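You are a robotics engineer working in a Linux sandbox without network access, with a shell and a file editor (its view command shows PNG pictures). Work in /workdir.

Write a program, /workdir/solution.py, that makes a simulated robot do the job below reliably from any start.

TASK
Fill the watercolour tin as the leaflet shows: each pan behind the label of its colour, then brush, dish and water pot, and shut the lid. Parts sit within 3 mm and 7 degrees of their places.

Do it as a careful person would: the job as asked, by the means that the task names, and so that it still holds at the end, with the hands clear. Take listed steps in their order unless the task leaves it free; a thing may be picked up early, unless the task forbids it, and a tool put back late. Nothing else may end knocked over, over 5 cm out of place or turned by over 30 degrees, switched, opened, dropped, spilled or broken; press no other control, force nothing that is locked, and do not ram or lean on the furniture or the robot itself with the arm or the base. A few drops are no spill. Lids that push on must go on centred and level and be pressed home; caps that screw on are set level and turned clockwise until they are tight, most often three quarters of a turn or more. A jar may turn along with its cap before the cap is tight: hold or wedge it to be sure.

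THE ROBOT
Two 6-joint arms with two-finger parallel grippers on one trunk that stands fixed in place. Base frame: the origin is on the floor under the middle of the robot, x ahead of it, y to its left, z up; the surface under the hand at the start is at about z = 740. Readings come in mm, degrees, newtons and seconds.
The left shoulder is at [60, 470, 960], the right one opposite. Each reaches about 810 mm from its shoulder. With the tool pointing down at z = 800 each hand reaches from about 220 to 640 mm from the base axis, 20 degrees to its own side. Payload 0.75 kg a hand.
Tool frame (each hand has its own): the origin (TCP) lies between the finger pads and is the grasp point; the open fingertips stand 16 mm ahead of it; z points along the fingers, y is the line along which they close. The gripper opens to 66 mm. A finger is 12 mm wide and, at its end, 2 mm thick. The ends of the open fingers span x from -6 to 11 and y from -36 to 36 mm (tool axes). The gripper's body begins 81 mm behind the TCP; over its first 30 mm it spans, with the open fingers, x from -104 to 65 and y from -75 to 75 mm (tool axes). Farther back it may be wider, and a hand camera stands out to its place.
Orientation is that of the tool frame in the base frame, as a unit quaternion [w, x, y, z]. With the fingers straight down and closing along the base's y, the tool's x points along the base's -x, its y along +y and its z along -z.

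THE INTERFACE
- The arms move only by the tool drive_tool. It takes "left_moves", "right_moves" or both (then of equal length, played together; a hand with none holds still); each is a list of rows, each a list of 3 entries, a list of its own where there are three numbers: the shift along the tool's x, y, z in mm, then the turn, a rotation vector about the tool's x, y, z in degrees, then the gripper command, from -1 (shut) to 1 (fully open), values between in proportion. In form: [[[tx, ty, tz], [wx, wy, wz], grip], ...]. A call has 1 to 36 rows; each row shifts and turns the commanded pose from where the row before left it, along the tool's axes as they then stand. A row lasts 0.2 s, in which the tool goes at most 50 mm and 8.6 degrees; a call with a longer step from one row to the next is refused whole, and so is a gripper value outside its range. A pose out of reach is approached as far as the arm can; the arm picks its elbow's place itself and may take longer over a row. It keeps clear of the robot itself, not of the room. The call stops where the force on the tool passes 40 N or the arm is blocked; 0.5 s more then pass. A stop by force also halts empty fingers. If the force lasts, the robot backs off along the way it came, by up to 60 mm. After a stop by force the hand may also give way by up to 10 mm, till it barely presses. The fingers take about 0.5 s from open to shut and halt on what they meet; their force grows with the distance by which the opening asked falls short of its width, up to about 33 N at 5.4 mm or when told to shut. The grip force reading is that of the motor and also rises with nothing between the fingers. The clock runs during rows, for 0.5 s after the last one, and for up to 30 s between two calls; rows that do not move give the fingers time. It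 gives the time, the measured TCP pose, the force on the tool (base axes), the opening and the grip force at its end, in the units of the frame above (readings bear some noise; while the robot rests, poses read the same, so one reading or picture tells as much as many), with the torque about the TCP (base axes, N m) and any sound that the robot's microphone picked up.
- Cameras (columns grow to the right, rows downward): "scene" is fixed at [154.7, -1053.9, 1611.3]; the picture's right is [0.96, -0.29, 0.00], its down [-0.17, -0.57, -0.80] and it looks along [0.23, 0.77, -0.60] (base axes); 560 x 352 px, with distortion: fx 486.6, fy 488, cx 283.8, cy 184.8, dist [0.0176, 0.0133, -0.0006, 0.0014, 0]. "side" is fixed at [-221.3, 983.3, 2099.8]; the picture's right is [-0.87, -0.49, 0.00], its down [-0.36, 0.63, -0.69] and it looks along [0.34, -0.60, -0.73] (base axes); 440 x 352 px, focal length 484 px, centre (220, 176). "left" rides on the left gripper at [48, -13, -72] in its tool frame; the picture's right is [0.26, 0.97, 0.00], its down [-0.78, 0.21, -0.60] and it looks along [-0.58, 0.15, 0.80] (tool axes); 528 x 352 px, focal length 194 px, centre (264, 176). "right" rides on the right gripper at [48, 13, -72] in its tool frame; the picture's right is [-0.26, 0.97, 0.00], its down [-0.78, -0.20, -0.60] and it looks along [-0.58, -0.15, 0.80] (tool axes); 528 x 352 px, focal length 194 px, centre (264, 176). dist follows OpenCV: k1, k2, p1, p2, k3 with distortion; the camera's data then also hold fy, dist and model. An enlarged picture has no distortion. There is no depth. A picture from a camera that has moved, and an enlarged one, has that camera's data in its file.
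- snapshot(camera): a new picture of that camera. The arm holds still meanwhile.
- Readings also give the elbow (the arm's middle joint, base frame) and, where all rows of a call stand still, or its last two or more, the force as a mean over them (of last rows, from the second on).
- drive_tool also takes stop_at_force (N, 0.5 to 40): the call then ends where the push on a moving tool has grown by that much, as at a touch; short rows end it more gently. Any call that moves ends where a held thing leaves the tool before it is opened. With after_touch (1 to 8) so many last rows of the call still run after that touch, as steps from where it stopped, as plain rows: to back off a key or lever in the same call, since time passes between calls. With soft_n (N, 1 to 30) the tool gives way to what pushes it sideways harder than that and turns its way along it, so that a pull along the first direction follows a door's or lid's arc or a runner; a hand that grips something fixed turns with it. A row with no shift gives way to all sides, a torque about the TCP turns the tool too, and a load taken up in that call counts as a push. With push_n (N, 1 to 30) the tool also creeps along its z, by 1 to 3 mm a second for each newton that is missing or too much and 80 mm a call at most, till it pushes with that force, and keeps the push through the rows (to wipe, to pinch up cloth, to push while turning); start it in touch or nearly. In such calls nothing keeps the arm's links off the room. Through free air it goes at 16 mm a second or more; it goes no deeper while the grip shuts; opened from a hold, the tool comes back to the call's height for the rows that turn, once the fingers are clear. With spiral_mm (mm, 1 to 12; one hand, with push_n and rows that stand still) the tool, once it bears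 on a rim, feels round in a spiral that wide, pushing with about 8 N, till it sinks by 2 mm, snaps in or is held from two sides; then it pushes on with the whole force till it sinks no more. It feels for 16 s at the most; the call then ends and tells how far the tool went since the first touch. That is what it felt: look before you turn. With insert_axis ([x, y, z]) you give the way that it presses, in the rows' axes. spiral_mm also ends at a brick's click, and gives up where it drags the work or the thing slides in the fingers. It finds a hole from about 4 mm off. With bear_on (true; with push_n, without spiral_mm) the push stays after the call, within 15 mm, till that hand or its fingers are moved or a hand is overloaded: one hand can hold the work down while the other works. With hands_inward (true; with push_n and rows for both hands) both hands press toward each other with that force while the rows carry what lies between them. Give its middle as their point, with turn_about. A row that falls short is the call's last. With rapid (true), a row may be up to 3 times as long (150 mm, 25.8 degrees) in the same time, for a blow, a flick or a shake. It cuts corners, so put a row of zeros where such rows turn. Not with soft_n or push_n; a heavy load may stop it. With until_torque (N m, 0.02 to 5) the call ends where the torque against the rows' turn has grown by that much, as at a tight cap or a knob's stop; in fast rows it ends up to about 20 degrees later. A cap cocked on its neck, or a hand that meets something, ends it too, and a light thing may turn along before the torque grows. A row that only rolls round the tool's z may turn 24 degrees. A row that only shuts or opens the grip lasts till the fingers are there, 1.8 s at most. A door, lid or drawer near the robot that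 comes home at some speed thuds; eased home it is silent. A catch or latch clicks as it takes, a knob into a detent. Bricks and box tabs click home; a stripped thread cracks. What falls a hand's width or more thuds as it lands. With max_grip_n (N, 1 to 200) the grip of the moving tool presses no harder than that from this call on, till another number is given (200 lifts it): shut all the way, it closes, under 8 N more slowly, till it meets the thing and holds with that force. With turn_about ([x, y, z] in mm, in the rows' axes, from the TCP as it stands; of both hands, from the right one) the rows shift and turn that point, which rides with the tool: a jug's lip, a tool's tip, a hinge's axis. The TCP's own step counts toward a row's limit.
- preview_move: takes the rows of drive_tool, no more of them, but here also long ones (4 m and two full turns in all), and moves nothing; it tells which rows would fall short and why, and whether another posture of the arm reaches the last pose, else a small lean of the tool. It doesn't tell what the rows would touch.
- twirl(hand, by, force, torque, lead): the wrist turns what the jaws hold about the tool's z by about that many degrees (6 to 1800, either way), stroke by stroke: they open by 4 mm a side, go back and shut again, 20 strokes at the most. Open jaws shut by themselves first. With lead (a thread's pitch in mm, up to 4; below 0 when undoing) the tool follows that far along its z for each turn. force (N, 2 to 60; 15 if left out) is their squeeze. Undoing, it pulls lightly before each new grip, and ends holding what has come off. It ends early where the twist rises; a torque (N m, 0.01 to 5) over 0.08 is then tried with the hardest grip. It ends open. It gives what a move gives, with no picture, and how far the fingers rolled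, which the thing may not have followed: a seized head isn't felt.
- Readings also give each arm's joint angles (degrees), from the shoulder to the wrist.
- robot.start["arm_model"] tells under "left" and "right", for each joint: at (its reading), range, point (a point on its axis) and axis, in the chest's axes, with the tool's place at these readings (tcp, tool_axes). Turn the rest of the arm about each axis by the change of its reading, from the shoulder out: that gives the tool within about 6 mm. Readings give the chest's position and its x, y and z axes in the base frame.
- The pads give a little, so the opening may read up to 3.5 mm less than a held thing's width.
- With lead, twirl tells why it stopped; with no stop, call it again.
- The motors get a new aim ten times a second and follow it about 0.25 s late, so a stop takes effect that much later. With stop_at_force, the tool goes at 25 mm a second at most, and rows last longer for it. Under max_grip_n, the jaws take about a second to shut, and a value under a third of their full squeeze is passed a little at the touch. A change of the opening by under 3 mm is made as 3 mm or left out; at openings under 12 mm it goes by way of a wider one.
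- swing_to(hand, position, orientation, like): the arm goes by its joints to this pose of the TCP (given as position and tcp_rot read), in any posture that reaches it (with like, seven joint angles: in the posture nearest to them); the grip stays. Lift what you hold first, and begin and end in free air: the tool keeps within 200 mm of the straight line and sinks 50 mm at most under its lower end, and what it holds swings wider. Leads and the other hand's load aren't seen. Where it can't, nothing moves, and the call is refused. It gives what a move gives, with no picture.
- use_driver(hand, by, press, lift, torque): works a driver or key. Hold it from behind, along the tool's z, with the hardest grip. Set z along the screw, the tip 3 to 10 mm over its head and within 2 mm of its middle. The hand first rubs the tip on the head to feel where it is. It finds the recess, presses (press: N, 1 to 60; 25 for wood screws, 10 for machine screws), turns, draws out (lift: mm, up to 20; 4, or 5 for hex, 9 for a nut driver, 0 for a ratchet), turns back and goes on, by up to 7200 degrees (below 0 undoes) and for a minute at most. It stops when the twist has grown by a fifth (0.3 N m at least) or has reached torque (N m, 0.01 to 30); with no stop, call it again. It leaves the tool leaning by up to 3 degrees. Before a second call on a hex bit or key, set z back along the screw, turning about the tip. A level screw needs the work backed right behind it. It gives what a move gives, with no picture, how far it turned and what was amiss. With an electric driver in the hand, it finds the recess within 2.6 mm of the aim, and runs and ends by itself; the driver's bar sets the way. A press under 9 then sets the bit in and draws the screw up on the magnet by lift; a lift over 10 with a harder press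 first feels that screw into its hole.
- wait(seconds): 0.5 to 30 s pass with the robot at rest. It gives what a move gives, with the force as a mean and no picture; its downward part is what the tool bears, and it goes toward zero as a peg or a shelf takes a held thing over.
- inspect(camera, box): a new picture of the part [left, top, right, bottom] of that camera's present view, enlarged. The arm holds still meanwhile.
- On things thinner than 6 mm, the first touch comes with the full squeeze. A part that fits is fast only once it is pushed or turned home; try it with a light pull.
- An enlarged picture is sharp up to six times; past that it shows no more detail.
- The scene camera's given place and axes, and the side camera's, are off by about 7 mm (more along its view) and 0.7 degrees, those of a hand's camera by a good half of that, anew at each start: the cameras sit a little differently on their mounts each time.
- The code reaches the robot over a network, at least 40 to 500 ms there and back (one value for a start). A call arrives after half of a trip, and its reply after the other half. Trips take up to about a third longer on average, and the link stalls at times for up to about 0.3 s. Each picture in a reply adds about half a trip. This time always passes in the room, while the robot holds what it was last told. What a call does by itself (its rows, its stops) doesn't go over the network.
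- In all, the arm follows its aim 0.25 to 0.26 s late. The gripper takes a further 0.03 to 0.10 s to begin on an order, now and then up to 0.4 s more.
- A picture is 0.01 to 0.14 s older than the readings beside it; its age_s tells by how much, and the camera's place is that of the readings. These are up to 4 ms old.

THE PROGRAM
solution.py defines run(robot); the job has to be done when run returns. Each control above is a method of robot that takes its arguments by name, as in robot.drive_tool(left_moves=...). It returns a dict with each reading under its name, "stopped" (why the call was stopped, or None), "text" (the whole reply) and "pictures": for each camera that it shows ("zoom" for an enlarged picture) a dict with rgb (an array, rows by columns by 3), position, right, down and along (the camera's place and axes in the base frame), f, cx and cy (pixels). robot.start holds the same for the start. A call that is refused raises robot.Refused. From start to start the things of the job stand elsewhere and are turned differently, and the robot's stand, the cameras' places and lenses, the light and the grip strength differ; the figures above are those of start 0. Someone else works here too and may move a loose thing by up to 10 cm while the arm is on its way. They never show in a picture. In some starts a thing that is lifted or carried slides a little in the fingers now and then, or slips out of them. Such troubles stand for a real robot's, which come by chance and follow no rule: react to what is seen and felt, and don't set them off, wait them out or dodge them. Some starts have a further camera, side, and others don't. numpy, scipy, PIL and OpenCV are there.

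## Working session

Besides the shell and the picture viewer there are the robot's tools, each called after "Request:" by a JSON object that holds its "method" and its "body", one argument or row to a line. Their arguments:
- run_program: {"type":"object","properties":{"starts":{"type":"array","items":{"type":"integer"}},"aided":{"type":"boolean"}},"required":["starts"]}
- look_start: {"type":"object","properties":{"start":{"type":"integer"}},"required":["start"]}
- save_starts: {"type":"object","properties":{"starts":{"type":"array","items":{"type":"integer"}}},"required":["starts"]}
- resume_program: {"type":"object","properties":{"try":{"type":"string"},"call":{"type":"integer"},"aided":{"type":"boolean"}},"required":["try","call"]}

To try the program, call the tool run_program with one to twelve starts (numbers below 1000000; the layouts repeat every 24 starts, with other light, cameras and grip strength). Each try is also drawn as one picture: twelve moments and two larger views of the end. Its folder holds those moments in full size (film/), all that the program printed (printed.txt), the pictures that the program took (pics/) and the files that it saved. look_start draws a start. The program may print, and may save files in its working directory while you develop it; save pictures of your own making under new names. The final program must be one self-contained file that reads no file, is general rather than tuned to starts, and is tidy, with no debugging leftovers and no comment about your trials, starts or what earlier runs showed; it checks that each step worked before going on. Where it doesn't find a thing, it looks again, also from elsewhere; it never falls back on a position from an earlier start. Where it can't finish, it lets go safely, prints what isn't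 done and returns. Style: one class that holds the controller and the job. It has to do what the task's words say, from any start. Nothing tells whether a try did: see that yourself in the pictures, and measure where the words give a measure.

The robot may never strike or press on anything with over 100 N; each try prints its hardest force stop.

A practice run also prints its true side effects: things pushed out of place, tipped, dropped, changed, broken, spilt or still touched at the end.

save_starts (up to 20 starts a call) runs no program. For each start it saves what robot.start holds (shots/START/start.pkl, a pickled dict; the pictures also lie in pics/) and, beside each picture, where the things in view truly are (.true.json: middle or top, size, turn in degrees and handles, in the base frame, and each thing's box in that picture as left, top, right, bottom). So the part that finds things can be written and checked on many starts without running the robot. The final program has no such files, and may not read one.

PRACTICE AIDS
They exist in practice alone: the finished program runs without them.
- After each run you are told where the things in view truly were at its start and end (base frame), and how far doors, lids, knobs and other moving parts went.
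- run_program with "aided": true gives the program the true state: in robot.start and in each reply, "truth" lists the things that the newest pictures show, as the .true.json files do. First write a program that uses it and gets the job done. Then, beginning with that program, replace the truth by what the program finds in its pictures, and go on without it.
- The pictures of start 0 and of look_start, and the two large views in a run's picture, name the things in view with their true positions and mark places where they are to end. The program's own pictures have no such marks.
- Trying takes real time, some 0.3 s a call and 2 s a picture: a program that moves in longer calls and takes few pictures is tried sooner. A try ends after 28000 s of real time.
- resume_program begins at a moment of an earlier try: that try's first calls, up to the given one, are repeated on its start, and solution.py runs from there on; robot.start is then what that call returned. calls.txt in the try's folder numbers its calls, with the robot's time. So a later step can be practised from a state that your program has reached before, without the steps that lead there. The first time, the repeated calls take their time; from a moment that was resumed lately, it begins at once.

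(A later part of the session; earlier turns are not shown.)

```bash
cd /workdir && sed -n 420,860p job.py
```

```text
    def lid(self, angle):
        """The middle of the lid's outer face."""
        return self.hinge(angle) @ frame([0, -LID_SIZE[1] / 2, LID_SIZE[2]])

    @staticmethod
    def hull(hand, opening):
        finger = FINGER + [0, opening / 2, 0]
        return carry(hand, np.vstack([finger, finger * [1, -1, 1], BODY]))

    def travel(self, arm, goal):
        """Goes to a pose as low as the open lid allows, so that a part that slips has not far to fall."""
        self.engage(arm)
        start = self.hand(arm)
        spin = self.hand(arm, (arm.joints + self.joints_for(arm, goal)) / 2)[:3, :3]
        routes = []
        for height, detour in ((0, 0), (0, 60), (50, 0), (50, 60), (110, 0), (150, 60)):
            first, last = (raised(pose, max(TRAVEL + height - pose[2, 3], 0)) for pose in (start, goal))
            middle = frame((first + last)[:3, 3] / 2 - detour * self.tin[:3, 1], spin)
            route = [self.within_reach(arm, pose) for pose in (first, middle, last)] + [goal]
            room = min(self.room_by_lid(arm, pose) for a, b in zip(route[:2], route[1:]) for pose in between(a, b, 15))
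            routes.append((min(room, 25, self.room_by_lid(arm, goal) - 1), -len(routes), route))
        self.move(arm, *max(routes)[2])

    def room_by_lid(self, arm, hand):
        points = self.hull(hand, arm.opening)
        if arm.part:
            points = np.vstack([points, carry(hand @ arm.hold, corners(*arm.part.kind.size))])
        return distance_to_box(points, self.lid(self.lid_angle), LID_SIZE)

    def engage(self, arm):
        for other in self.arms:
            if other is not arm and not other.parked:
                self.park(other)
        self.arm, arm.parked = arm, False

    def park(self, arm):
        self.arm = arm
        start, goal = self.hand(arm), frame([330, 450 * arm.side, 960], pointing_down(0))
        first = self.within_reach(arm, raised(start, max(900 - start[2, 3], 0)))
        spin = self.hand(arm, (arm.joints + self.joints_for(arm, goal)) / 2)[:3, :3]
        self.move(arm, first, self.within_reach(arm, frame((first + goal)[:3, 3] / 2, spin)), goal)
        arm.parked = True

    def nearest_arm(self, place):
        return min(self.arms, key=lambda arm: norm(place - arm.points[1]))

    # Pictures

    def look(self, arm, points=None, zoom=2.):
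        if points is None:
            picture = self.robot.snapshot(camera=arm.name)['pictures'][arm.name]
        else:
            whole = self.robot.start['pictures'][arm.name]
            size = np.array(whole['rgb'].shape[1::-1])
            seen = carry(inv(self.hand(arm) @ arm.eye), points)
            pixels = seen[:, :2] / seen[:, 2:] * whole['f']
            middle = (pixels.min(0) + pixels.max(0) + size) / 2
            corner = np.clip(middle - size / zoom / 2, 0, size - size / zoom)
            box = np.r_[corner, corner + size / zoom].round().astype(int).tolist()
            picture = self.robot.inspect(camera=arm.name, box=box)['pictures']['zoom']
        hand = self.hand(arm)
        return SimpleNamespace(rgb=picture['rgb'], f=picture['f'], centre=np.array([picture['cx'], picture['cy']]),
                               hand=hand, camera=hand @ arm.eye, opening=arm.opening, white=arm.white)

    def look_at(self, arm, kind, pose, zoom=2.):
        return self.look(arm, carry(pose, corners(*kind.size)), 1.4 if kind is BRUSH else zoom)

    def look_from_above(self, arm, target, distance, yaw, zoom=None, least_lean=0):
        sight = arm.eye[:3, :3] @ [0, -.55, 1]
        axis = np.cross(target - arm.points[1], [0, 0, 1])
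        for lean in range(least_lean, 52, 3):
            rotation = turn(lean * axis / norm(axis)) @ pointing_down(yaw)
            pose = frame(target - rotation @ (arm.eye[:3, 3] + distance * sight / norm(sight)), rotation)
            if self.reaches(arm, pose, REACH - 10) and self.room_by_lid(arm, pose) > 15:
                self.engage(arm)
                if not arm.part:
                    arm.grip = 1.
                self.travel(arm, pose)
                return self.look(arm, [target] if zoom else None, zoom)
        return None

    @staticmethod
    def project(view, poses, points):
        poses = inv(view.camera) @ poses
        seen = np.asarray(points, float) @ np.swapaxes(poses[..., :3, :3], -1, -2) + poses[..., None, :3, 3]
        return seen[..., :2] / np.maximum(seen[..., 2:], 1) * view.f + view.centre

    def hidden(self, view, solids=(), holding=False):
        """The part of a picture that the fingers and the given solids cover."""
        solids, y = list(solids), view.opening / 2
        for s in (-1, 1):
            if not holding or s * carry(inv(view.hand), view.camera[:3, 3])[1] > y:
                solids += [(view.hand, (np.array(block) + [0, y, 0]) * [1, s, 1]) for block in FINGER_BLOCKS]
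        mask = np.zeros(view.rgb.shape[:2], 'u1')
        for pose, points in solids:
            outline = cv2.convexHull(self.project(view, pose, points).clip(-9999, 9999).astype('i4'))
            cv2.fillConvexPoly(mask, outline, 1)
        return mask > 0

    @staticmethod
    def tone(view, kind=PAN):
        return cv2.GaussianBlur(kind.tone(view.rgb).astype('f4'), (0, 0), .7)

    def colours_at(self, view, pose, points):
        image = (view.rgb * 200. / view.white).astype('f4')
        image[self.hidden(view)] = np.nan
        return sample(image, self.project(view, pose, points))

    def colour_of(self, view, kind, pose):
        """The colour of a part where it has least glare, or None if too little of it shows."""
        seen = self.colours_at(view, pose, kind.patch)
        seen = seen[np.isfinite(seen).all(1)]
        if len(seen) < len(kind.patch) / 3:
            return None
        return np.median(seen[np.argsort(seen.min(1))[:len(seen) // 2]], 0)

    def in_sight(self, view, mask, pose, edges):
        return edges[sample(mask.astype('f4'), self.project(view, pose, edges[:, :3])) == 0]

    def find_edges(self, view, image, pose, edges, reach):
        at, ahead, aside = (self.project(view, pose, edges[:, :3] + .1 * d) for d in (0, edges[:, 3:6], edges[:, 6:]))
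        along = (ahead - at) / (norm(ahead - at, axis=1)[:, None] + 1e-9)
        normal = along[:, ::-1] * [-1, 1]
        normal *= np.sign(((aside - at) * normal).sum(1))[:, None]
        steps = np.arange(-reach - 1.5, reach + 1.6, .5)
        across = at[:, None] + steps[:, None] * normal[:, None]
        profile = sum(sample(image, across + k * along[:, None]) for k in (-1.5, -.5, .5, 1.5)) / 4
        seen = np.isfinite(profile).all(1)
        profile = np.nan_to_num(profile)
        rise = profile[:, 4:] - profile[:, :-4]
        contrast = (rise / ((profile[:, 4:] + profile[:, :-4]) / 2 + 10))[:, 1:-1]
        peak = (rise[:, 1:-1] >= rise[:, :-2]) & (rise[:, 1:-1] > rise[:, 2:]) & (contrast > .035)
        score = peak * np.sqrt(contrast.clip(0, .35)) * np.exp(-.5 * (steps[3:-3] / reach) ** 2)
        best, rows = score.argmax(1), np.arange(len(edges))
        a, b, c = (rise[rows, best + k] for k in range(3))
        shift = steps[best + 3] + .25 * (a - c) / np.minimum(a - 2 * b + c, -1e-6)
        return at + shift[:, None] * normal, normal, seen & (score[rows, best] > 0)

    def fit(self, view, image, guess, start, edges, reaches, spread):
        """Lays an edge model on a picture. Returns its pose and how many, and what share, of its points fit."""
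        if len(edges) < 12:
            return start, 0, 0.
        x = np.r_[turn_of(inv(guess) @ start), (inv(guess) @ start)[:3, 3]]
        for reach in reaches:
            at, normal, found = self.find_edges(view, image, guess @ frames(x[None])[0], edges, reach)
            for _ in range(8):
                pixels = self.project(view, guess @ frames(x + .01 * np.eye(7, 6, -1)), edges[found, :3])
                misses, *nudged = ((pixels - at[found]) * normal[found]).sum(2)
                slopes = (nudged - misses) / .01
                weighted = slopes / (1 + (misses / max(reach / 5, .4)) ** 2)
                x -= np.linalg.solve(weighted @ slopes.T + np.diag(spread ** -2.), weighted @ misses + x / spread ** 2)
        hits = int((np.abs(misses) < 1.3).sum())
        return guess @ frames(x[None])[0], hits, hits / len(edges)

    def contrast(self, view, image, poses, edges, width):
        bright, dark = (sample(image, self.project(view, poses, edges[:, :3] + s * width * edges[:, 6:]))
                        for s in (1, -1))
        return np.nan_to_num(np.log((bright + 10) / (dark + 10)).clip(-.4, .4)).mean(1)

    def search(self, score, pose, spread, count):
        """The best scoring pose around a guess; spread gives three turns and three shifts."""
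        xs = self.random.normal(size=(count, 6)) * spread
        xs[0] = 0
        for k in range(9):
            scores = np.concatenate([score(pose @ frames(xs[i:i + 4000])) for i in range(0, len(xs), 4000)])
            best = xs[np.argsort(-scores)[:25]]
            noise = self.random.normal(size=(400, 6)) * np.minimum(spread, [4, 4, 4, 10, 10, 10]) * .5 * .72 ** k
            xs = np.vstack([best, best[self.random.integers(0, 25, 400)] + noise])
        return pose @ frames(best)[0], scores.max()

    def match(self, view, kind, guess, spread, pivot=None, guide=slice(None)):
        """The pose of a part near a guess and the share of its edges that fit. A held part turns about the pivot."""
        image, mask = self.tone(view, kind), self.hidden(view, holding=pivot is not None)
        spread = np.array(spread) * (kind.free if pivot is None else 1) + .01
        pivot = guess if pivot is None else pivot
        edges = carry_edges(inv(pivot) @ guess, kind.edges(carry(inv(guess), view.camera[:3, 3])))
        masked = np.where(mask, np.nan, image)
        pose, _ = self.search(lambda poses: self.contrast(view, masked, poses, edges[guide], .6), pivot, spread,
                              int(2000 + 200 * spread[3] ** 2))
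        pose, hits, share = self.fit(view, image, pivot, pose, self.in_sight(view, mask, pose, edges), (4, 3, 2),
                                     spread / 3)
        return pose @ inv(pivot) @ guess, share * (hits >= 40)

    def see_part(self, view, kind, least, enough, *trials):
        """The pose of a part by the best of several matches, each with a handicap, or None if none fits."""
        best = least, None
        for handicap, *trial in trials:
            if best[0] < enough:
                pose, share = self.match(view, kind, *trial)
                best = max(best, (share - handicap, pose), key=lambda fit: fit[0])
        return best[1]

    def bristles(self, view, pose):
        """How clearly the step from ferrule to bristles shows, which alone tells the ends of the brush apart."""
        edges = brush_edges(carry(inv(pose), view.camera[:3, 3]))[-30:]
        return self.contrast(view, np.where(self.hidden(view), np.nan, self.tone(view, BRUSH)), pose[None], edges, 3)[0]

    def paint_match(self, view, image, poses, paint):
        seen = sample(image, self.project(view, poses, paint[:, :3]))
        valid, wanted = np.isfinite(seen[..., :1]), chroma(paint[:, 3:] + 25)
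        count = valid.sum(1, keepdims=True) + 1e-3
        seen = np.nan_to_num(seen)
        a = (seen - seen.sum(1, keepdims=True) / count) * valid
        b = (wanted - (wanted * valid).sum(1, keepdims=True) / count) * valid
        match = (a * b).sum((1, 2)) / np.sqrt((a * a).sum((1, 2)) * (b * b).sum((1, 2)) + 9)
        return match * (count[:, 0, 0] / len(wanted)) ** .1

    def tin_edges(self, view, tin, solids):
        """The edges of the tin, and of the pans in it, that a picture shows."""
        seated = [part for part in self.parts if part.seated]
        covered = [*solids] + [(tin @ part.slot, corners(*part.kind.size[:2], part.kind.seat)) for part in seated]
        low = np.vstack([TIN_EDGES, wall_edges(carry(inv(tin), view.camera[:3, 3]))])
        rims = np.vstack([low[:0]] + [carry_edges(part.rest, RIM[part.name != 'white'][::2]) for part in seated
                                      if part.kind is PAN])
        masks = [cv2.dilate(self.hidden(view, things).astype('u1'), np.ones((5, 5))) for things in (covered, solids)]
        return np.vstack([self.in_sight(view, mask, tin, edges) for mask, edges in zip(masks, (low, rims))])

    def see_tin(self, view, tilt, yaw, shift, height, solids=()):
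        """The pose of the tin, by the colours of its labels and then by its edges, or None if it is not there."""
        paint = np.vstack([TIN_PAINT] + [[[*point, *part.paint] for point in carry(part.slot, part.kind.patch[::4])]
                                         for part in self.parts if part.seated and part.kind is PAN])
        image, colours = self.tone(view), chroma(cv2.GaussianBlur(view.rgb, (0, 0), 1))
        colours[self.hidden(view, solids)] = np.nan
        below = carry(inv(self.tin), carry(view.camera, [0, 0, 60])) * [1, 0, 0] + [0, -20, 0]
        pivot = frame(below.clip(-100, 100))
        guess = level([*carry(self.tin, pivot[:3, 3])[:2], INSERT], yaw_of(self.tin))
        rough, match = self.search(lambda poses: self.paint_match(view, colours, poses @ inv(pivot), paint), guess,
                                   np.array([tilt, tilt, yaw, shift, shift, height]), int(2500 + 10 * shift ** 2))

        def edges_at(pose):
            return carry_edges(inv(pivot), self.tin_edges(view, pose @ inv(pivot), solids))

        starts = []
        for start in (guess, rough):
            edges = edges_at(start)
            if len(edges) >= 30:
                edges = edges[::1 + len(edges) // 200]
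                starts += [start, self.search(lambda poses: self.contrast(view, image, poses, edges, 1), start,
                                              np.array([tilt / 3, tilt / 3, 1.5, 3, 3, height / 2]), 4000)[0]]
        best = 0, None
        for start in starts:
            edges = edges_at(start)
            pose, hits, share = self.fit(view, image, guess, start, edges, (5, 3, 2),
                                         np.array([tilt, tilt, 25, 50, 50, height]) / 3)
            painted, away = self.paint_match(view, colours, pose[None] @ inv(pivot), paint), gap(pose, guess)[0]
            if hits >= 30 and (share > .55 and painted > max(.6, .8 * match) or share > .8 and away < 6 and match < .8):
                score = share + 2 * self.contrast(view, image, pose[None], edges, 1)[0]
                best = max(best, (score - .02 * min(away / shift, 3) ** 2, pose @ inv(pivot)), key=lambda fit: fit[0])
        return best[1]

    def see_lid(self, view):
        """How far the lid stands open, by how far its white inner side reaches; leaning forward, that is shaded."""
        for angle in range(LID_OPEN, 80, -10):
            seen = self.colours_at(view, self.hinge(angle), lattice(range(-100, 101, 20), range(-146, -40, 8), (10,)))
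            if (seen.min(1) > 140).sum() > 5 * (seen.min(1) <= 140).sum():
                return angle
        return LID_RAISED

    def see_face(self, view):
        """The pose of the hinge by the picture on the lid, or None if that does not show."""
        colours = chroma(cv2.GaussianBlur(view.rgb, (0, 0), 1))
        colours[self.hidden(view)] = np.nan
        best = .8, None
        for angle in (0, 25, 45):
            hinge = frame(HINGE, turn([-angle, 0, 0]))
            tin, match = self.search(lambda poses: self.paint_match(view, colours, poses @ hinge, LID_PAINT),
                                     level([*self.tin[:2, 3], INSERT], yaw_of(self.tin)),
                                     np.array([0, 0, 9, 40, 40, 0]), 20000)
            pose = tin @ hinge
            for reaches in ((10, 7, 5), (5, 3, 2)):
                edges = self.in_sight(view, self.hidden(view), pose, face_edges(carry(inv(pose), view.camera[:3, 3])))
                pose, _, share = self.fit(view, self.tone(view, POT), tin @ hinge, pose, edges, reaches,
                                          np.array([10, .3, 5, 15, 15, 15]))
            best = max(best, (share * (match > .7), pose), key=lambda fit: fit[0])
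        return best[1]

    def candidates(self, view, kind, middle, count):
        """The places in a picture where the outline of a kind of part fits best, with their scores."""
        steps = np.arange(-220., 221)
        grid = np.stack([*np.meshgrid(middle[0] + steps, middle[1] + steps), np.full((441, 441), kind.top)], -1)
        image = np.where(self.hidden(view), np.nan, np.log(self.tone(view, kind) + 10))
        slopes = np.nan_to_num(np.gradient(sample(image, self.project(view, np.eye(4), grid))))
        slopes /= np.hypot(norm(slopes, axis=0), .06)
        best, yaws = np.zeros(grid.shape[:2]), np.zeros(grid.shape[:2])
        edges, half = kind.edges(np.array([0, 0, 300.])), int(kind.size[0] * .6)
        for yaw in range(0, kind.period, 3):
            spin = turn([0, 0, yaw])
            columns, rows = (edges[:, :3] @ spin.T + half).round().astype(int).T[:2]
            kernels = np.zeros((2, 2 * half + 1, 2 * half + 1), 'f4')
            np.add.at(kernels, (slice(None), rows, columns), (edges[:, 6:] @ spin.T).T[1::-1] / len(edges))
            score = sum(cv2.filter2D(slope, -1, kernel) for slope, kernel in zip(slopes, kernels))
            yaws[score > best], best = yaw, np.maximum(best, score)
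        for _ in range(count):
            row, column = np.unravel_index(best.argmax(), best.shape)
            yield level(grid[row, column], yaws[row, column]), best[row, column]
            cv2.circle(best, (int(column), int(row)), int(kind.size[0] / 2), 0, -1)

    # Calibration

    def calibrate_eye(self, arm):
        """Finds where the hand's camera sits by the fingertips that it shows."""
        view = self.look(arm, [self.hand(arm)[:3, 3]], 2.2)
        image, y = self.tone(view, POT), arm.opening / 2 - .26
        edges = np.vstack([edge for s in (-1, 1) for edge in (
            line([4.94, s * y, 0], [-4.94, s * y, 0], [0, -.7 * s, .7], 14),
            line([4.94, s * (y + 2), 0], [7.7, s * (y + 8.1), -14], [1, 0, .3], 14),
            line([-4.94, s * y, 0], [-9.84, s * (y + 1.33), -14], [-.5, -.85 * s, 0], 14))])
        pose, _ = self.search(lambda poses: self.contrast(view, image, poses, edges[::2], 1.2), view.hand,
                              np.array([0, 0, 0, 7, 7, 7]), 20000)
        pose, hits, _ = self.fit(view, image, view.hand, pose, edges, (6, 4, 3, 2), np.array([.2, .2, .2, 25, 25, 25]))
        return hits, inv(pose) @ view.camera

    def calibrate_joints(self, arm, sightings):
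        """Finds the errors of the joint readings that make all sightings agree on one level tin."""
        def misses(x):
            tin, out = level([x[6], x[7], INSERT + x[9]], x[8]), [x[:6] / 3.5, [x[9] / .5]]
            for joints, seen in sightings:
                pose = self.forward(arm, joints + x[:6])[0] @ TIPS
                error = inv(tin) @ pose @ seen
                out += [error[:3, 3], turn_of(error) / .3, (pose - self.forward(arm, joints)[0] @ TIPS)[:3, 3] / 12]
            return np.concatenate(out)

        tin = self.hand(arm, sightings[-1][0]) @ sightings[-1][1]
        x = least_squares(misses, np.r_[arm.offset, tin[:2, 3], yaw_of(tin), 0], loss='soft_l1').x
        arm.offset, self.tin = x[:6], level([x[6], x[7], INSERT], x[8])

    def grey_of(self, view, tin):
        """How the camera shows the neutral insert."""
        strip = lattice(range(-120, 121, 20), (20, 30), (0,))
        return np.nanmedian(self.colours_at(view, tin, strip), 0) * view.white / 200

    def calibrate(self, arm):
        eyes = []
        for x, y in ((410, 0), (410, 130), (330, 260), (330, -60)):
            if max((hits for hits, _ in eyes), default=0) < 70:
                self.look_from_above(arm, np.array([x, y * arm.side, INSERT]), 330, 0)
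                eyes.append(self.calibrate_eye(arm))
        hits, arm.eye = max(eyes, key=lambda eye: eye[0])
        if hits < 50:
            raise Trouble('the %s camera does not show the fingertips' % arm.name)
        for _ in range(3):
            view = self.survey_tin(arm)
            sightings = [(arm.joints, inv(view.hand) @ self.tin)]
            greys = [self.grey_of(view, self.tin)]
            self.calibrate_joints(arm, sightings)
            for x, distance, yaw, lean in ((60, 200, 90, 0), (10, 170, 90, 28), (60, 180, 45, 0)):
                view = self.look_from_above(arm, carry(self.tin, [-x * arm.side, -25, 0]), distance, -yaw * arm.side,
                                            least_lean=lean)
                if view:
                    tin = self.see_tin(view, 2, 3, 10, 6)
                    if tin is None or gap(tin, self.tin)[0] > 25:
                        break
                    sightings.append((arm.joints, inv(view.hand) @ tin))
                    greys.append(self.grey_of(view, tin))
                    self.calibrate_joints(arm, sightings)
            else:
                arm.white = np.nanmedian(greys, 0)
                return
        raise Trouble('the tin does not keep still')

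    def prepare(self):
        """Calibrates both arms, makes them agree on where the tin stands and finds the parts beside it."""
        tins = []
        for arm in self.arms[::-1]:
            arm.base = np.eye(4)
            self.calibrate(arm)
            tins.append(self.tin)
        for arm in self.arms[::-1] * 3:
            self.survey_tin(arm)
            seen = level([*self.tin[:2, 3], INSERT], yaw_of(self.tin))
            if gap(seen, tins[-2])[0] < 7:
                arm.base, self.tin = tins[-1] @ inv(seen), tins[-1]
                break
            tins.append(seen)
        self.survey_tin(arm)
        for side, x in product((arm.side, -arm.side), (390, 530)):
            self.scan_at(x, self.tin[1, 3] + 305 * side)
        self.ready = True

    # Finding things

    def survey_tin(self, arm):
        """Finds the tin from high above, wherever it stands, and keeps the picture of the mat around it."""
        for x, y in ((0, 0), (90, 0), (0, 110), (0, -110), (-90, 0), (0, 220), (0, -220)):
            target = np.array([self.tin[0, 3] + x - 85, self.tin[1, 3] + y, INSERT])
            view = self.look_from_above(arm, target, 320, yaw_of(self.tin) + 90 - 15 * arm.side)
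            hinge = self.see_face(view) if view and self.full else None
            if hinge is not None:
                self.lid_angle = -np.degrees(np.arctan2(hinge[2, 1], hinge[2, 2]))
                self.tin = level([*hinge[:2, 3], INSERT], yaw_of(hinge)) @ frame([0, -HINGE[1], 0])
                return view
            tin = self.see_tin(view, 2, 14, 60, 4, self.load(arm)) if view else None
            if tin is not None:
                self.tin, self.surveyed, self.mat = tin, tin, view
                self.lid_angle = self.see_lid(view) if self.full else LID_OPEN
                return view
        raise Trouble('the tin is not to be seen')

    def load(self, arm):
        return [(self.hand(arm) @ arm.hold, corners(*arm.part.kind.size))] if arm.part else []

    def over_tin(self, place, margin=0):
        x, y, _ = carry(inv(self.tin), place)
        return abs(x) < 135 + margin and -83 - margin < y < 200

    @staticmethod
    def missed_at(part, pose):
        return any(gap(pose, miss)[0] < 18 for miss in part.misses)

    def may_lie_at(self, part, pose):
        """Empty wells look much like parts, so the tin is searched only for a part that was lost over it."""
        return not self.over_tin(pose[:3, 3]) or part.last is not None and self.over_tin(part.last, 50)

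    def scan(self, view, middle):
        """Notes the loose parts that a picture shows."""
        loose = [part for part in self.parts if not part.seated]
        found = []
        for model, kind, count, least in ((PAN, PAN, 14, .42), (PALE_PAN, PAN, 20, .75), (DISH, DISH, 5, .72),
                                          (POT, POT, 4, .62), (BRUSH, BRUSH, 2, .62)):
            owners = [part for part in loose if part.kind is kind]
            for pose, score in self.candidates(view, model, middle, count) if owners else ():
                colour = self.colour_of(view, kind, pose) if score > least else None
                if colour is not None and any(colour_misfit(colour, part.paint) < 21 and self.may_lie_at(part, pose)
                                              for part in owners):
                    found.append(SimpleNamespace(kind=kind, pose=pose, colour=colour, trust=1.2, doubt=20 - 20 * score))
        things = []
        for thing in sorted(found, key=lambda thing: thing.doubt):
            others = [other.pose for other in things] + [self.tin @ part.slot for part in self.parts if part.seated]
            if all(norm((thing.pose - other)[:2, 3]) > 23 for other in others):
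                things.append(thing)
        self.name_things(things)

    def name_things(self, things):
        """Gives each loose part the thing, newly seen or known, that has its colour."""
        loose, things = [part for part in self.parts if not part.seated], list(things)
        for part in loose:
            if part.pose is not None:
                same = [thing for thing in things if thing.kind is part.kind and gap(thing.pose, part.pose)[0] < 22]
                for thing in same:
                    thing.colour = min(thing.colour, part.colour, key=np.min)
                if not same:
```

```bash
cd /workdir && sed -n 860,1320p job.py
```

```text
                if not same:
                    things.append(SimpleNamespace(kind=part.kind, pose=part.pose, colour=part.colour, trust=1, doubt=6))
        costs = np.full((len(loose), len(things) + len(loose)), 50.)
        for (i, part), (k, thing) in product(enumerate(loose), enumerate(things)):
            possible = thing.kind is part.kind and self.may_lie_at(part, thing.pose)
            costs[i, k] = (thing.trust * colour_misfit(thing.colour, part.paint) + thing.doubt
                           + 12 * self.missed_at(part, thing.pose) + 99 * (not possible))
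        for part, k in zip(loose, linear_sum_assignment(costs)[1]):
            part.pose, part.colour = (things[k].pose, things[k].colour) if k < len(things) else (None, None)

    def scan_at(self, x, y, unrest=0.):
        """Scans a place; with unrest, from a viewpoint that is varied at random."""
        dx, dy, distance, yaw = unrest * self.random.uniform([-30, -30, -80, -15], [30, 30, 0, 45])
        target = np.array([x + dx, y + dy, BOARD])
        arm = self.nearest_arm(target)
        view = self.look_from_above(arm, target, 270 + distance, (yaw - 105) * arm.side, 1.5)
        if view:
            self.scan(view, target)

    def find(self, part):
        """Looks for a part, first around where it last was and then all over the table."""
        places = [(x, self.tin[1, 3] + y) for y in (305, -305, 200, -200, 420, -420, 90, -90) for x in (340, 540)]
        if part.last is not None:
            around = [(0, 0), (-70, 70), (70, -70), (70, 70), (-70, -70)]
            places = [part.last[:2] + shift for shift in around] + sorted(places, key=lambda p: norm(p - part.last[:2]))
        for x, y in places:
            self.scan_at(x, y, min(part.tries / 3, 1))
            if part.pose is not None and not self.missed_at(part, part.pose):
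                return
        part.misses.clear()
        if part.pose is None:
            raise Trouble('it is not to be seen')

    def lose(self, part, place):
        part.pose, part.last, part.rest, part.seated = None, place[:3, 3], None, False

    # Planning

    @staticmethod
    def width(kind, hold):
        return float(np.abs(hold[1, :2]) @ kind.size[:2]) if kind in (PAN, DISH) else kind.size[1]

    def strain(self, arm, hand):
        """How awkward a pose is: a hand works best upright, with its camera on the side of its shoulder."""
        wrist = self.wrist(arm, hand)
        if norm(wrist) > REACH:
            return np.inf
        tilt = tilt_of(hand)
        return tilt + 2 * max(tilt - 25, 0) + 4 * (1 + hand[:2, 0] @ wrist[:2] / norm(wrist[:2]))

    def crowding(self, arm, part, hand, opening):
        """How much a pose lacks room for the fingers and the hand."""
        if not self.reaches(arm, hand):
            return np.inf
        points = self.hull(hand, opening)
        boxes = [(self.tin @ pose, size) for pose, size in TIN_WALLS]
        boxes += [(self.tin @ other.slot if other.seated else other.pose, other.kind.size) for other in self.parts
                  if other is not part and (other.seated or other.pose is not None)]
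        room = min(distance_to_box(points, *box) for box in boxes)
        return 8 * max(3 - room, 0) + 3 * max(14 - distance_to_box(points, self.lid(LID_OPEN), LID_SIZE), 0)

    def free_spots(self, part):
        """Places on the bare mat in front of the tin where one hand can leave a part for the other, with costs."""
        length, width, height = part.kind.size
        ground = lattice(np.arange(-length / 2 - 6, length / 2 + 7, 4), np.linspace(-1, 1, 12) * (12 + width / 2),
                         (-height,))
        others = [other for other in self.parts if other is not part and other.pose is not None and not other.seated]
        finisher, spots = self.nearest_arm(carry(self.tin, part.slot[:3, 3])), []
        for x, y, yaw in product(range(-120, 121, 30), (-118, -134), (0, 30, -30)):
            spot = level([*carry(self.tin, [x, y, 0])[:2], TABLE + height], yaw_of(self.tin) + yaw)
            red, green, blue = self.colours_at(self.mat, spot, ground).T + 15
            taken = any(distance_to_box(carry(spot, ground), other.pose, other.kind.size) < 8 for other in others)
            if np.mean(green > 1.08 * np.sqrt(red * blue)) > .97 and not taken:
                stretch = norm(spot[:2, 3] - finisher.points[1, :2])
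                cost = 35 + 40 * part.relays + .35 * max(stretch - 570, 0) + .05 * abs(yaw) - .1 * (y + 118)
                spots.append((cost, spot))
        return spots

    def destination(self, arm, part, hold, spots, limit=np.inf, aside=False):
        """The best place to bring a part held like this: its cost, its pose and whether it is the part's slot."""
        options = []
        for cost, place, home in [(1000 * aside, self.tin @ part.slot, True)] + [(*spot, False) for spot in spots]:
            for alike in part.kind.alike if cost < limit else ():
                hand = place @ alike @ inv(hold)
                outside = max(abs(carry(inv(self.tin), carry(hand, arm.eye[:3, 3]))[0]) - 110, 0) if home else 0
                options.append((cost + self.strain(arm, hand) + .08 * outside, hand, place @ alike, home))
        best = limit, None, False
        for cost, hand, place, home in sorted(options, key=lambda option: option[0]):
            if cost < best[0]:
                cost += self.crowding(arm, part, raised(hand, 2), self.width(part.kind, hold) + 8)
                best = min(best, (cost, place, home), key=lambda option: option[0])
        return best

    def plan(self, part, spots):
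        """The best way to take a part: its cost, the arm, the hand's pose on the part and the fingers' opening."""
        kind, options = part.kind, []
        floor = INSERT + .5 if part.pose[2, 3] - kind.size[2] > TABLE + 4 else TABLE
        slacks = (7,) if self.over_tin(part.pose[:3, 3]) else (12, 7)
        for arm, side, lean, slack in product(self.arms, kind.sides, (0, 8, 15, 20, 25, 30, 35, 40), slacks):
            grasp = side @ raised(frame(kind.grip, pointing_down(0, lean)), 5 * np.sin(np.radians(lean)))
            width = self.width(kind, inv(grasp))
            cost = (.3 * self.strain(arm, part.pose @ grasp) + .6 * (width - kind.size[1]) + 2 * (slacks[0] - slack)
                    + .8 * abs(side[0, 3] - kind.sides[0][0, 3])
                    + self.random.uniform(0, 8) * np.clip(part.tries - 3, 0, 4))
            options.append((cost, arm, grasp, width + slack))
        best = 200, None, None, None
        for cost, arm, grasp, opening in sorted(options, key=lambda option: option[0]):
            if cost < best[0]:
                sunk = max(floor - self.hull(part.pose @ grasp, opening)[:, 2].min(), 0) * (kind is BRUSH)
                grasp = raised(grasp, sunk)
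                cost += self.crowding(arm, part, part.pose @ grasp, opening) + 8 * sunk
                more, place, _ = self.destination(arm, part, inv(grasp), spots, best[0] - cost)
                if place is not None:
                    best = cost + more, arm, grasp, opening
        return best

    def mat_spots(self, arm, part):
        if gap(self.surveyed, self.tin)[0] > 25:
            self.survey_tin(arm)
        return self.free_spots(part)

    # Picking and placing

    def take(self, part):
        """Finds a part, makes sure of it from close by and grips it."""
        if part.pose is None:
            self.find(part)
        cost, arm, grasp, opening = self.plan(part, [])
        if cost > 35:
            cost, arm, grasp, opening = self.plan(part, self.mat_spots(self.arm, part))
        if arm is None:
            self.lose(part, part.pose)
            raise Trouble('no hand can take it')
        self.engage(arm)
        arm.grip = opening / 33 - 1
        self.travel(arm, self.within_reach(arm, raised(part.pose @ grasp, 45)))
        self.confirm(arm, part, 6, 7, 4)
        for _ in range(3):
            self.ease(arm, raised(part.pose @ grasp, 15))
            before = part.pose
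            self.confirm(arm, part, 1, 1.5, 1)
            if gap(before, part.pose)[0] < 4:
                break
        self.ease(arm, part.pose @ grasp, .15)
        if self.lower(arm, part.pose @ grasp, np.inf, 0) > 3.5:
            self.lose(part, part.pose)
            raise Trouble('the fingers did not get down beside it')
        error = inv(self.hand(arm)) @ part.pose @ grasp
        arm.hold = frame(error[:3, 3] * [1, 0, 1], turn(turn_of(error) * [0, 1, 0])) @ inv(grasp)
        arm.part, part.last = part, part.pose[:3, 3]
        self.set_opening(arm, 0)
        self.check_grip(arm)
        return arm

    def fetch(self, part):
        arm = self.take(part)
        self.move(arm, self.within_reach(arm, raised(self.hand(arm), 30)), step=12)
        self.see_hold(arm)

    def slide(self, part):
        """Shifts the brush along its groove."""
        shift = (part.slot - part.rest)[0, 3] - .5
        arm = self.take(part)
        goal = raised(frame(shift * self.tin[:3, 0]) @ self.hand(arm), 1.5)
        for _ in range(3):
            if norm(self.ease(arm, goal)[:2]) < 1:
                break
        self.let_go(arm)
        self.verify(part)

    def confirm(self, arm, part, yaw, shift, height):
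        """Measures a loose part from close by and checks its colour."""
        kind, view = part.kind, self.look_at(arm, part.kind, part.pose)
        tilt = .3 + min(tilt_of(part.pose), 2)
        on_mat = level([*part.pose[:2, 3], TABLE + kind.size[2]], yaw_of(part.pose))
        pose = self.see_part(view, kind, .56, .96 if kind is BRUSH else .6,
                             (0, part.pose, [tilt, tilt, yaw, shift, shift, height]),
                             (.03, on_mat, [.3, .3, 8, 9, 9, 2]), (.12, part.pose, [6, 6, 8, 9, 9, 5]))
        if pose is None or self.over_tin(pose[:3, 3]) and pose[2, 3] < INSERT + kind.seat - 4:
            part.misses.append(part.pose)
            self.lose(part, part.pose if part.last is None else frame(part.last))
            raise Trouble('it is not where it was')
        part.pose, colour = pose, self.colour_of(view, kind, pose)
        if kind is BRUSH and self.bristles(view, pose @ REVERSED) > max(self.bristles(view, pose), 0) + .12:
            part.pose = pose @ REVERSED
            raise Trouble('it lies the other way round')
        if colour is not None and kind is PAN:
            self.name_things([SimpleNamespace(kind=PAN, pose=pose, colour=colour, trust=1.6, doubt=0)])
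            if part.pose is not pose:
                raise Trouble('the pan that was taken for it has another colour')

    def check_grip(self, arm):
        if abs(arm.opening + 1 - self.width(arm.part.kind, arm.hold)) > 4:
            raise Trouble('it is not properly in the fingers')

    def see_hold(self, arm):
        """Follows the held part if it has clearly slid or turned between the fingers."""
        self.check_grip(arm)
        kind, hand = arm.part.kind, self.hand(arm)
        guess, loose = hand @ arm.hold, [.5, 8, .5, 4, .3, 4]
        pose = self.see_part(self.look_at(arm, kind, guess), kind, .5, .8, (0, guess, [.1, .3, .1, .2, .1, .2], hand),
                             (.1, guess, [.1, .3, .1, 4, .1, .2], hand), (.15, guess, loose, hand),
                             (.15, guess, loose, hand, slice(-64, None)))
        if pose is not None:
            arm.hold = inv(hand) @ pose

    def see_both(self, arm, shift):
        """Measures the held part and the tin. Returns how far the tin is from where it was thought."""
        self.see_hold(arm)
        tin = self.see_tin(self.look(arm), .6, shift / 3, shift, 1.2, self.load(arm))
        if tin is None:
            self.survey_tin(arm)
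            return np.inf
        moved, self.tin = norm(carry(tin, arm.part.slot[:3, 3]) - carry(self.tin, arm.part.slot[:3, 3])), tin
        return moved

    def deliver(self, arm, aside=False):
        """Brings the held part home, or aside to where it can be taken anew if this hand cannot."""
        part = arm.part
        for _ in range(5):
            cost, place, home = self.destination(arm, part, arm.hold, [], aside=aside)
            if cost > 35:
                cost, place, home = self.destination(arm, part, arm.hold, self.mat_spots(arm, part), aside=aside)
            if place is None:
                break
            alike = inv(part.slot) @ inv(self.tin) @ place
            over = inv(self.tin) @ place
            over[1:3, 3] = -35 if home else -70, part.kind.size[2] + 32
            self.travel(arm, self.within_reach(arm, self.tin @ over @ inv(arm.hold)))
            if self.see_both(arm, 9) > 20:
                continue
            if not home:
                return self.set_down(arm, level([*carry(self.tin, (inv(self.tin) @ place)[:3, 3])[:2], place[2, 3]], 0)
                                     @ frame(rotation=place[:3, :3]))
            if self.insert(arm, alike):
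                self.let_go(arm)
                return self.verify(part, arm)
        raise Trouble('it could not be brought to its place')

    def insert(self, arm, alike):
        """Presses the held part into its slot, or holds the brush just over it, as its groove would catch a fingertip.
        Returns False if the tin has gone."""
        part = arm.part
        depth = part.kind.size[2] - part.kind.seat

        def goal(height, shift=(0, 0)):
            return self.tin @ frame([*shift, height]) @ part.slot @ alike @ inv(arm.hold)

        self.move(arm, self.within_reach(arm, goal(depth + 22)))
        for shift in ((0, 0), (0, 0), (1.3, 0), (-1.3, 0), (0, 1.2), (0, -1.2)):
            for _ in range(3):
                self.ease(arm, goal(depth + 11, shift))
                moved = self.see_both(arm, 3)
                if moved > 20:
                    return False
                if moved < 3:
                    break
            stop = max(-self.hull(inv(self.tin) @ goal(0), arm.opening + 8)[:, 2].min(), 0)
            last = stop + 1.2 if part.kind is BRUSH else -3.5
            if self.lower(arm, goal(0, shift), depth + 1, last) < max(min(stop + 2, 5), last + 3):
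                return True
            self.move(arm, self.within_reach(arm, goal(depth + 20)), step=8)
        raise Trouble('it does not go into its slot')

    def let_go(self, arm):
        part, hand = arm.part, self.hand(arm)
        arm.part, part.pose, part.last = None, hand @ arm.hold, (hand @ arm.hold)[:3, 3]
        for slack, height in ((8, 15), (2, 25)):
            self.set_opening(arm, self.width(part.kind, arm.hold) + slack)
            self.move(arm, self.within_reach(arm, raised(hand, height)), step=5)
            if (self.hand(arm) - hand)[2, 3] > 4:
                arm.grip = 1.
                return self.move(arm, self.within_reach(arm, raised(hand, 38)), step=12)
        raise Trouble('a finger is caught')

    def set_down(self, arm, place):
        part = arm.part
        self.move(arm, self.within_reach(arm, raised(place @ inv(arm.hold), 35)), raised(place @ inv(arm.hold), 15))
        self.ease(arm, raised(place @ inv(arm.hold), -2.5), 0)
        self.let_go(arm)
        part.pose, part.relays = level([*part.pose[:2, 3], place[2, 3]], yaw_of(part.pose)), part.relays + 1
        self.confirm(arm, part, 2, 3, 2)

    def verify(self, part, arm=None):
        """Looks whether a part is home; at first from where the arm stands, if one is given. Where the brush lies
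        along its groove shows only from the side."""
        brush, size = part.kind is BRUSH, (*part.kind.size[:2], part.kind.seat + 2)
        length, part.seated, part.rest = 1.8 if brush and not part.seated else 2.3, False, None
        for yaw in (90, 60, 120):
            place = carry(self.tin, part.slot[:3, 3] + brush * np.array([5, -30, 0]))
            if arm and not brush:
                view = self.look_at(arm, part.kind, self.tin @ part.slot, 1.5)
            else:
                arm = self.nearest_arm(place)
                view = self.look_from_above(arm, place, 165, yaw_of(self.tin) + yaw if brush else -yaw * arm.side, 1.5)
            tin = self.see_tin(view, .6, 1.5, 4, 1.2, [(self.tin @ part.slot, corners(*size))]) if view else None
            if tin is None:
                self.survey_tin(arm)
            else:
                self.tin, spread = tin, [4, 4, 2, 6 if brush else 2, 2, 2.5]
                part.pose = self.see_part(view, part.kind, .58, 1, (0, tin @ part.slot, spread))
                if part.pose is not None and (not brush or self.bristles(view, part.pose) > .1):
                    part.rest = inv(tin) @ part.pose
                    part.seated = self.is_home(part, length)
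                    if part.seated or brush or yaw != 90:
                        return
            arm = None
        self.lose(part, self.tin @ part.slot)

    @staticmethod
    def is_home(part, length):
        """Whether a part rests level in its slot, no farther off along it than a given length."""
        error = inv(part.slot) @ part.rest
        return norm(error[:2, 3] / [length, 2.3]) < 1 and error[2, 3] < 2.2 and tilt_of(error) < 4.5

    # The lid

    def fork(self, arm, style, angle, behind=0, away=0):
        """A hand that comes in from its own side and has the lid's edge between its open fingers."""
        radius, lean, yaw = style
        place = carry(frame(HINGE, turn([-angle, 0, 0])), [(max(yaw - 8, 0) * .4 - 112) * arm.side, -radius, 0])
        rotation = pointing_down(90 - (90 - yaw) * arm.side, lean)
        return self.tin @ frame(place + [0, behind, 0], rotation) @ frame([0, 0, -away])

    def raise_lid(self):
        """Swings the lid over its hinge, to where it can be pushed down from above."""
        start = self.lid_angle if self.lid_angle > LID_RAISED else LID_OPEN
        for style, arm in product(FORKS, self.arms):
            if all(self.reaches(arm, self.fork(arm, style, *pose), REACH + 10, 4)
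                   for pose in ((start, 23, 70), (start, 23), (95,), (58,), (58, 8, 60))):
                break
        else:
            raise Trouble('no hand reaches it')
        if arm is not self.arm:
            self.survey_tin(arm)
        self.travel(arm, self.fork(arm, style, start, 23, 70))
        self.move(arm, self.fork(arm, style, start, 23), step=10)
        self.move(arm, *[self.fork(arm, style, angle) for angle in [*np.arange(start - 2, 60, -5), 58]])
        self.move(arm, self.fork(arm, style, 58, 8), self.fork(arm, style, 58, 8, 60), step=8)
        self.lid_angle = LID_RAISED
        self.rise(arm, OVER_LID)

    def on_lid(self, arm, angle, above, lean):
        """A hand with its shut fingertips over the lid's outer face, near the catch."""
        place = carry(inv(self.tin) @ self.lid(angle), [-10 * arm.side, -52, above])
        return self.tin @ frame(place, pointing_down(90 - 70 * arm.side, lean))

    def press_lid(self):
        """Pushes the lid down and presses it home, and feels whether it has come all the way."""
        arm, start = self.nearest_arm(carry(self.tin, [0, -56, 0])), max(self.lid_angle, 4)
        lean = next(lean for lean in range(10, 61, 5) if lean == 60 or all(
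            self.reaches(arm, self.on_lid(arm, angle, 10, lean)) for angle in (start, 0)))
        self.engage(arm)
        arm.grip = -1.
        self.travel(arm, self.within_reach(arm, self.on_lid(arm, start, 40, lean)))
        self.move(arm, *[self.on_lid(arm, angle, 0, lean) for angle in np.arange(start + 4, 4, -4)], step=10)
        for depth in range(-6, 16, 3):
            height = self.ease(arm, self.on_lid(arm, 0, -depth, lean), 0, brief=True)[2] - depth
            if height + depth > 11:
                break
        self.lid_angle, self.pressed = 0, -6 < height < 1.5
        self.rise(arm, TRAVEL + 30)

    def close_lid(self):
        expected = self.lid_angle
        self.survey_tin(self.arm)
        if self.lid_angle > LID_RAISED or self.lid_angle == LID_RAISED and expected == 0:
            self.raise_lid()
        elif self.lid_angle > 3 or not self.pressed:
            self.press_lid()
        else:
            self.shut = True

    # Recovering

    def rise(self, arm, height):
        hand = self.hand(arm)
        self.move(arm, self.within_reach(arm, raised(hand, max(height - hand[2, 3], 5))), step=10)

    def back_off(self):
        """Gets the working arm free after a mishap and notes a part that it has lost."""
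        arm = self.arm
        self.anchor(arm)
        part = arm.part
        if part and abs(arm.opening + 1 - self.width(part.kind, arm.hold)) > 4:
            self.set_opening(arm, min(self.width(part.kind, arm.hold), 40) + 14 if arm.opening < 40 else 66)
            self.lose(part, self.hand(arm))
            arm.part = None
        self.rise(arm, OVER_LID if self.full else TRAVEL + 5)

    def persist(self, name, step, done, attempts):
        """Repeats a step until it has worked."""
        for _ in range(attempts):
            try:
                if not done():
                    step()
            except (Trouble, self.robot.Refused) as trouble:
                print('%s: %s' % (name, trouble))
                try:
                    self.back_off()
                except (Trouble, self.robot.Refused):
                    self.anchor(self.arm)
        return done()

    # The job

    def install(self, part):
        part.tries += 1
        if self.arm.part:
            self.deliver(self.arm, aside=True)
        if part.last is not None and self.over_tin(part.last, 20):
            self.verify(part)
        if part.seated:
            return
        if part.kind is BRUSH and part.rest is not None and self.is_home(part, 25):
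            self.slide(part)
        else:
            self.fetch(part)
            self.deliver(self.arm)

    def review(self):
        """Makes sure that every part is still home."""
        for part in sorted(self.parts, key=lambda part: part.slot[0, 3] * self.arm.side):
            self.verify(part, self.arm)
        self.full = all(part.seated for part in self.parts)

    def fill(self):
        for part in self.parts:
            if not self.persist(part.name, lambda: self.install(part), lambda: part.seated, 14 - part.tries):
                return
        self.review()

    def run(self):
        for arm in self.arms:
            self.anchor(arm)
        if self.persist('finding the tin', self.prepare, lambda: self.ready, 3):
            if self.persist('filling', self.fill, lambda: self.full, 4):
                self.persist('lid', self.close_lid, lambda: self.shut, 10)
        self.persist('letting go', lambda: self.deliver(self.arm, aside=True), lambda: not self.arm.part, 3)
        for arm in self.arms:
            self.persist('parking', lambda: self.park(arm), lambda: arm.parked, 2)
        missing = ', '.join(part.name for part in self.parts if not part.seated)
        print('Done.' if self.shut else 'Not done: the lid is not shut. Not in place: %s.' % (missing or 'nothing'))


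def run(robot):
    Job(robot).run()
```

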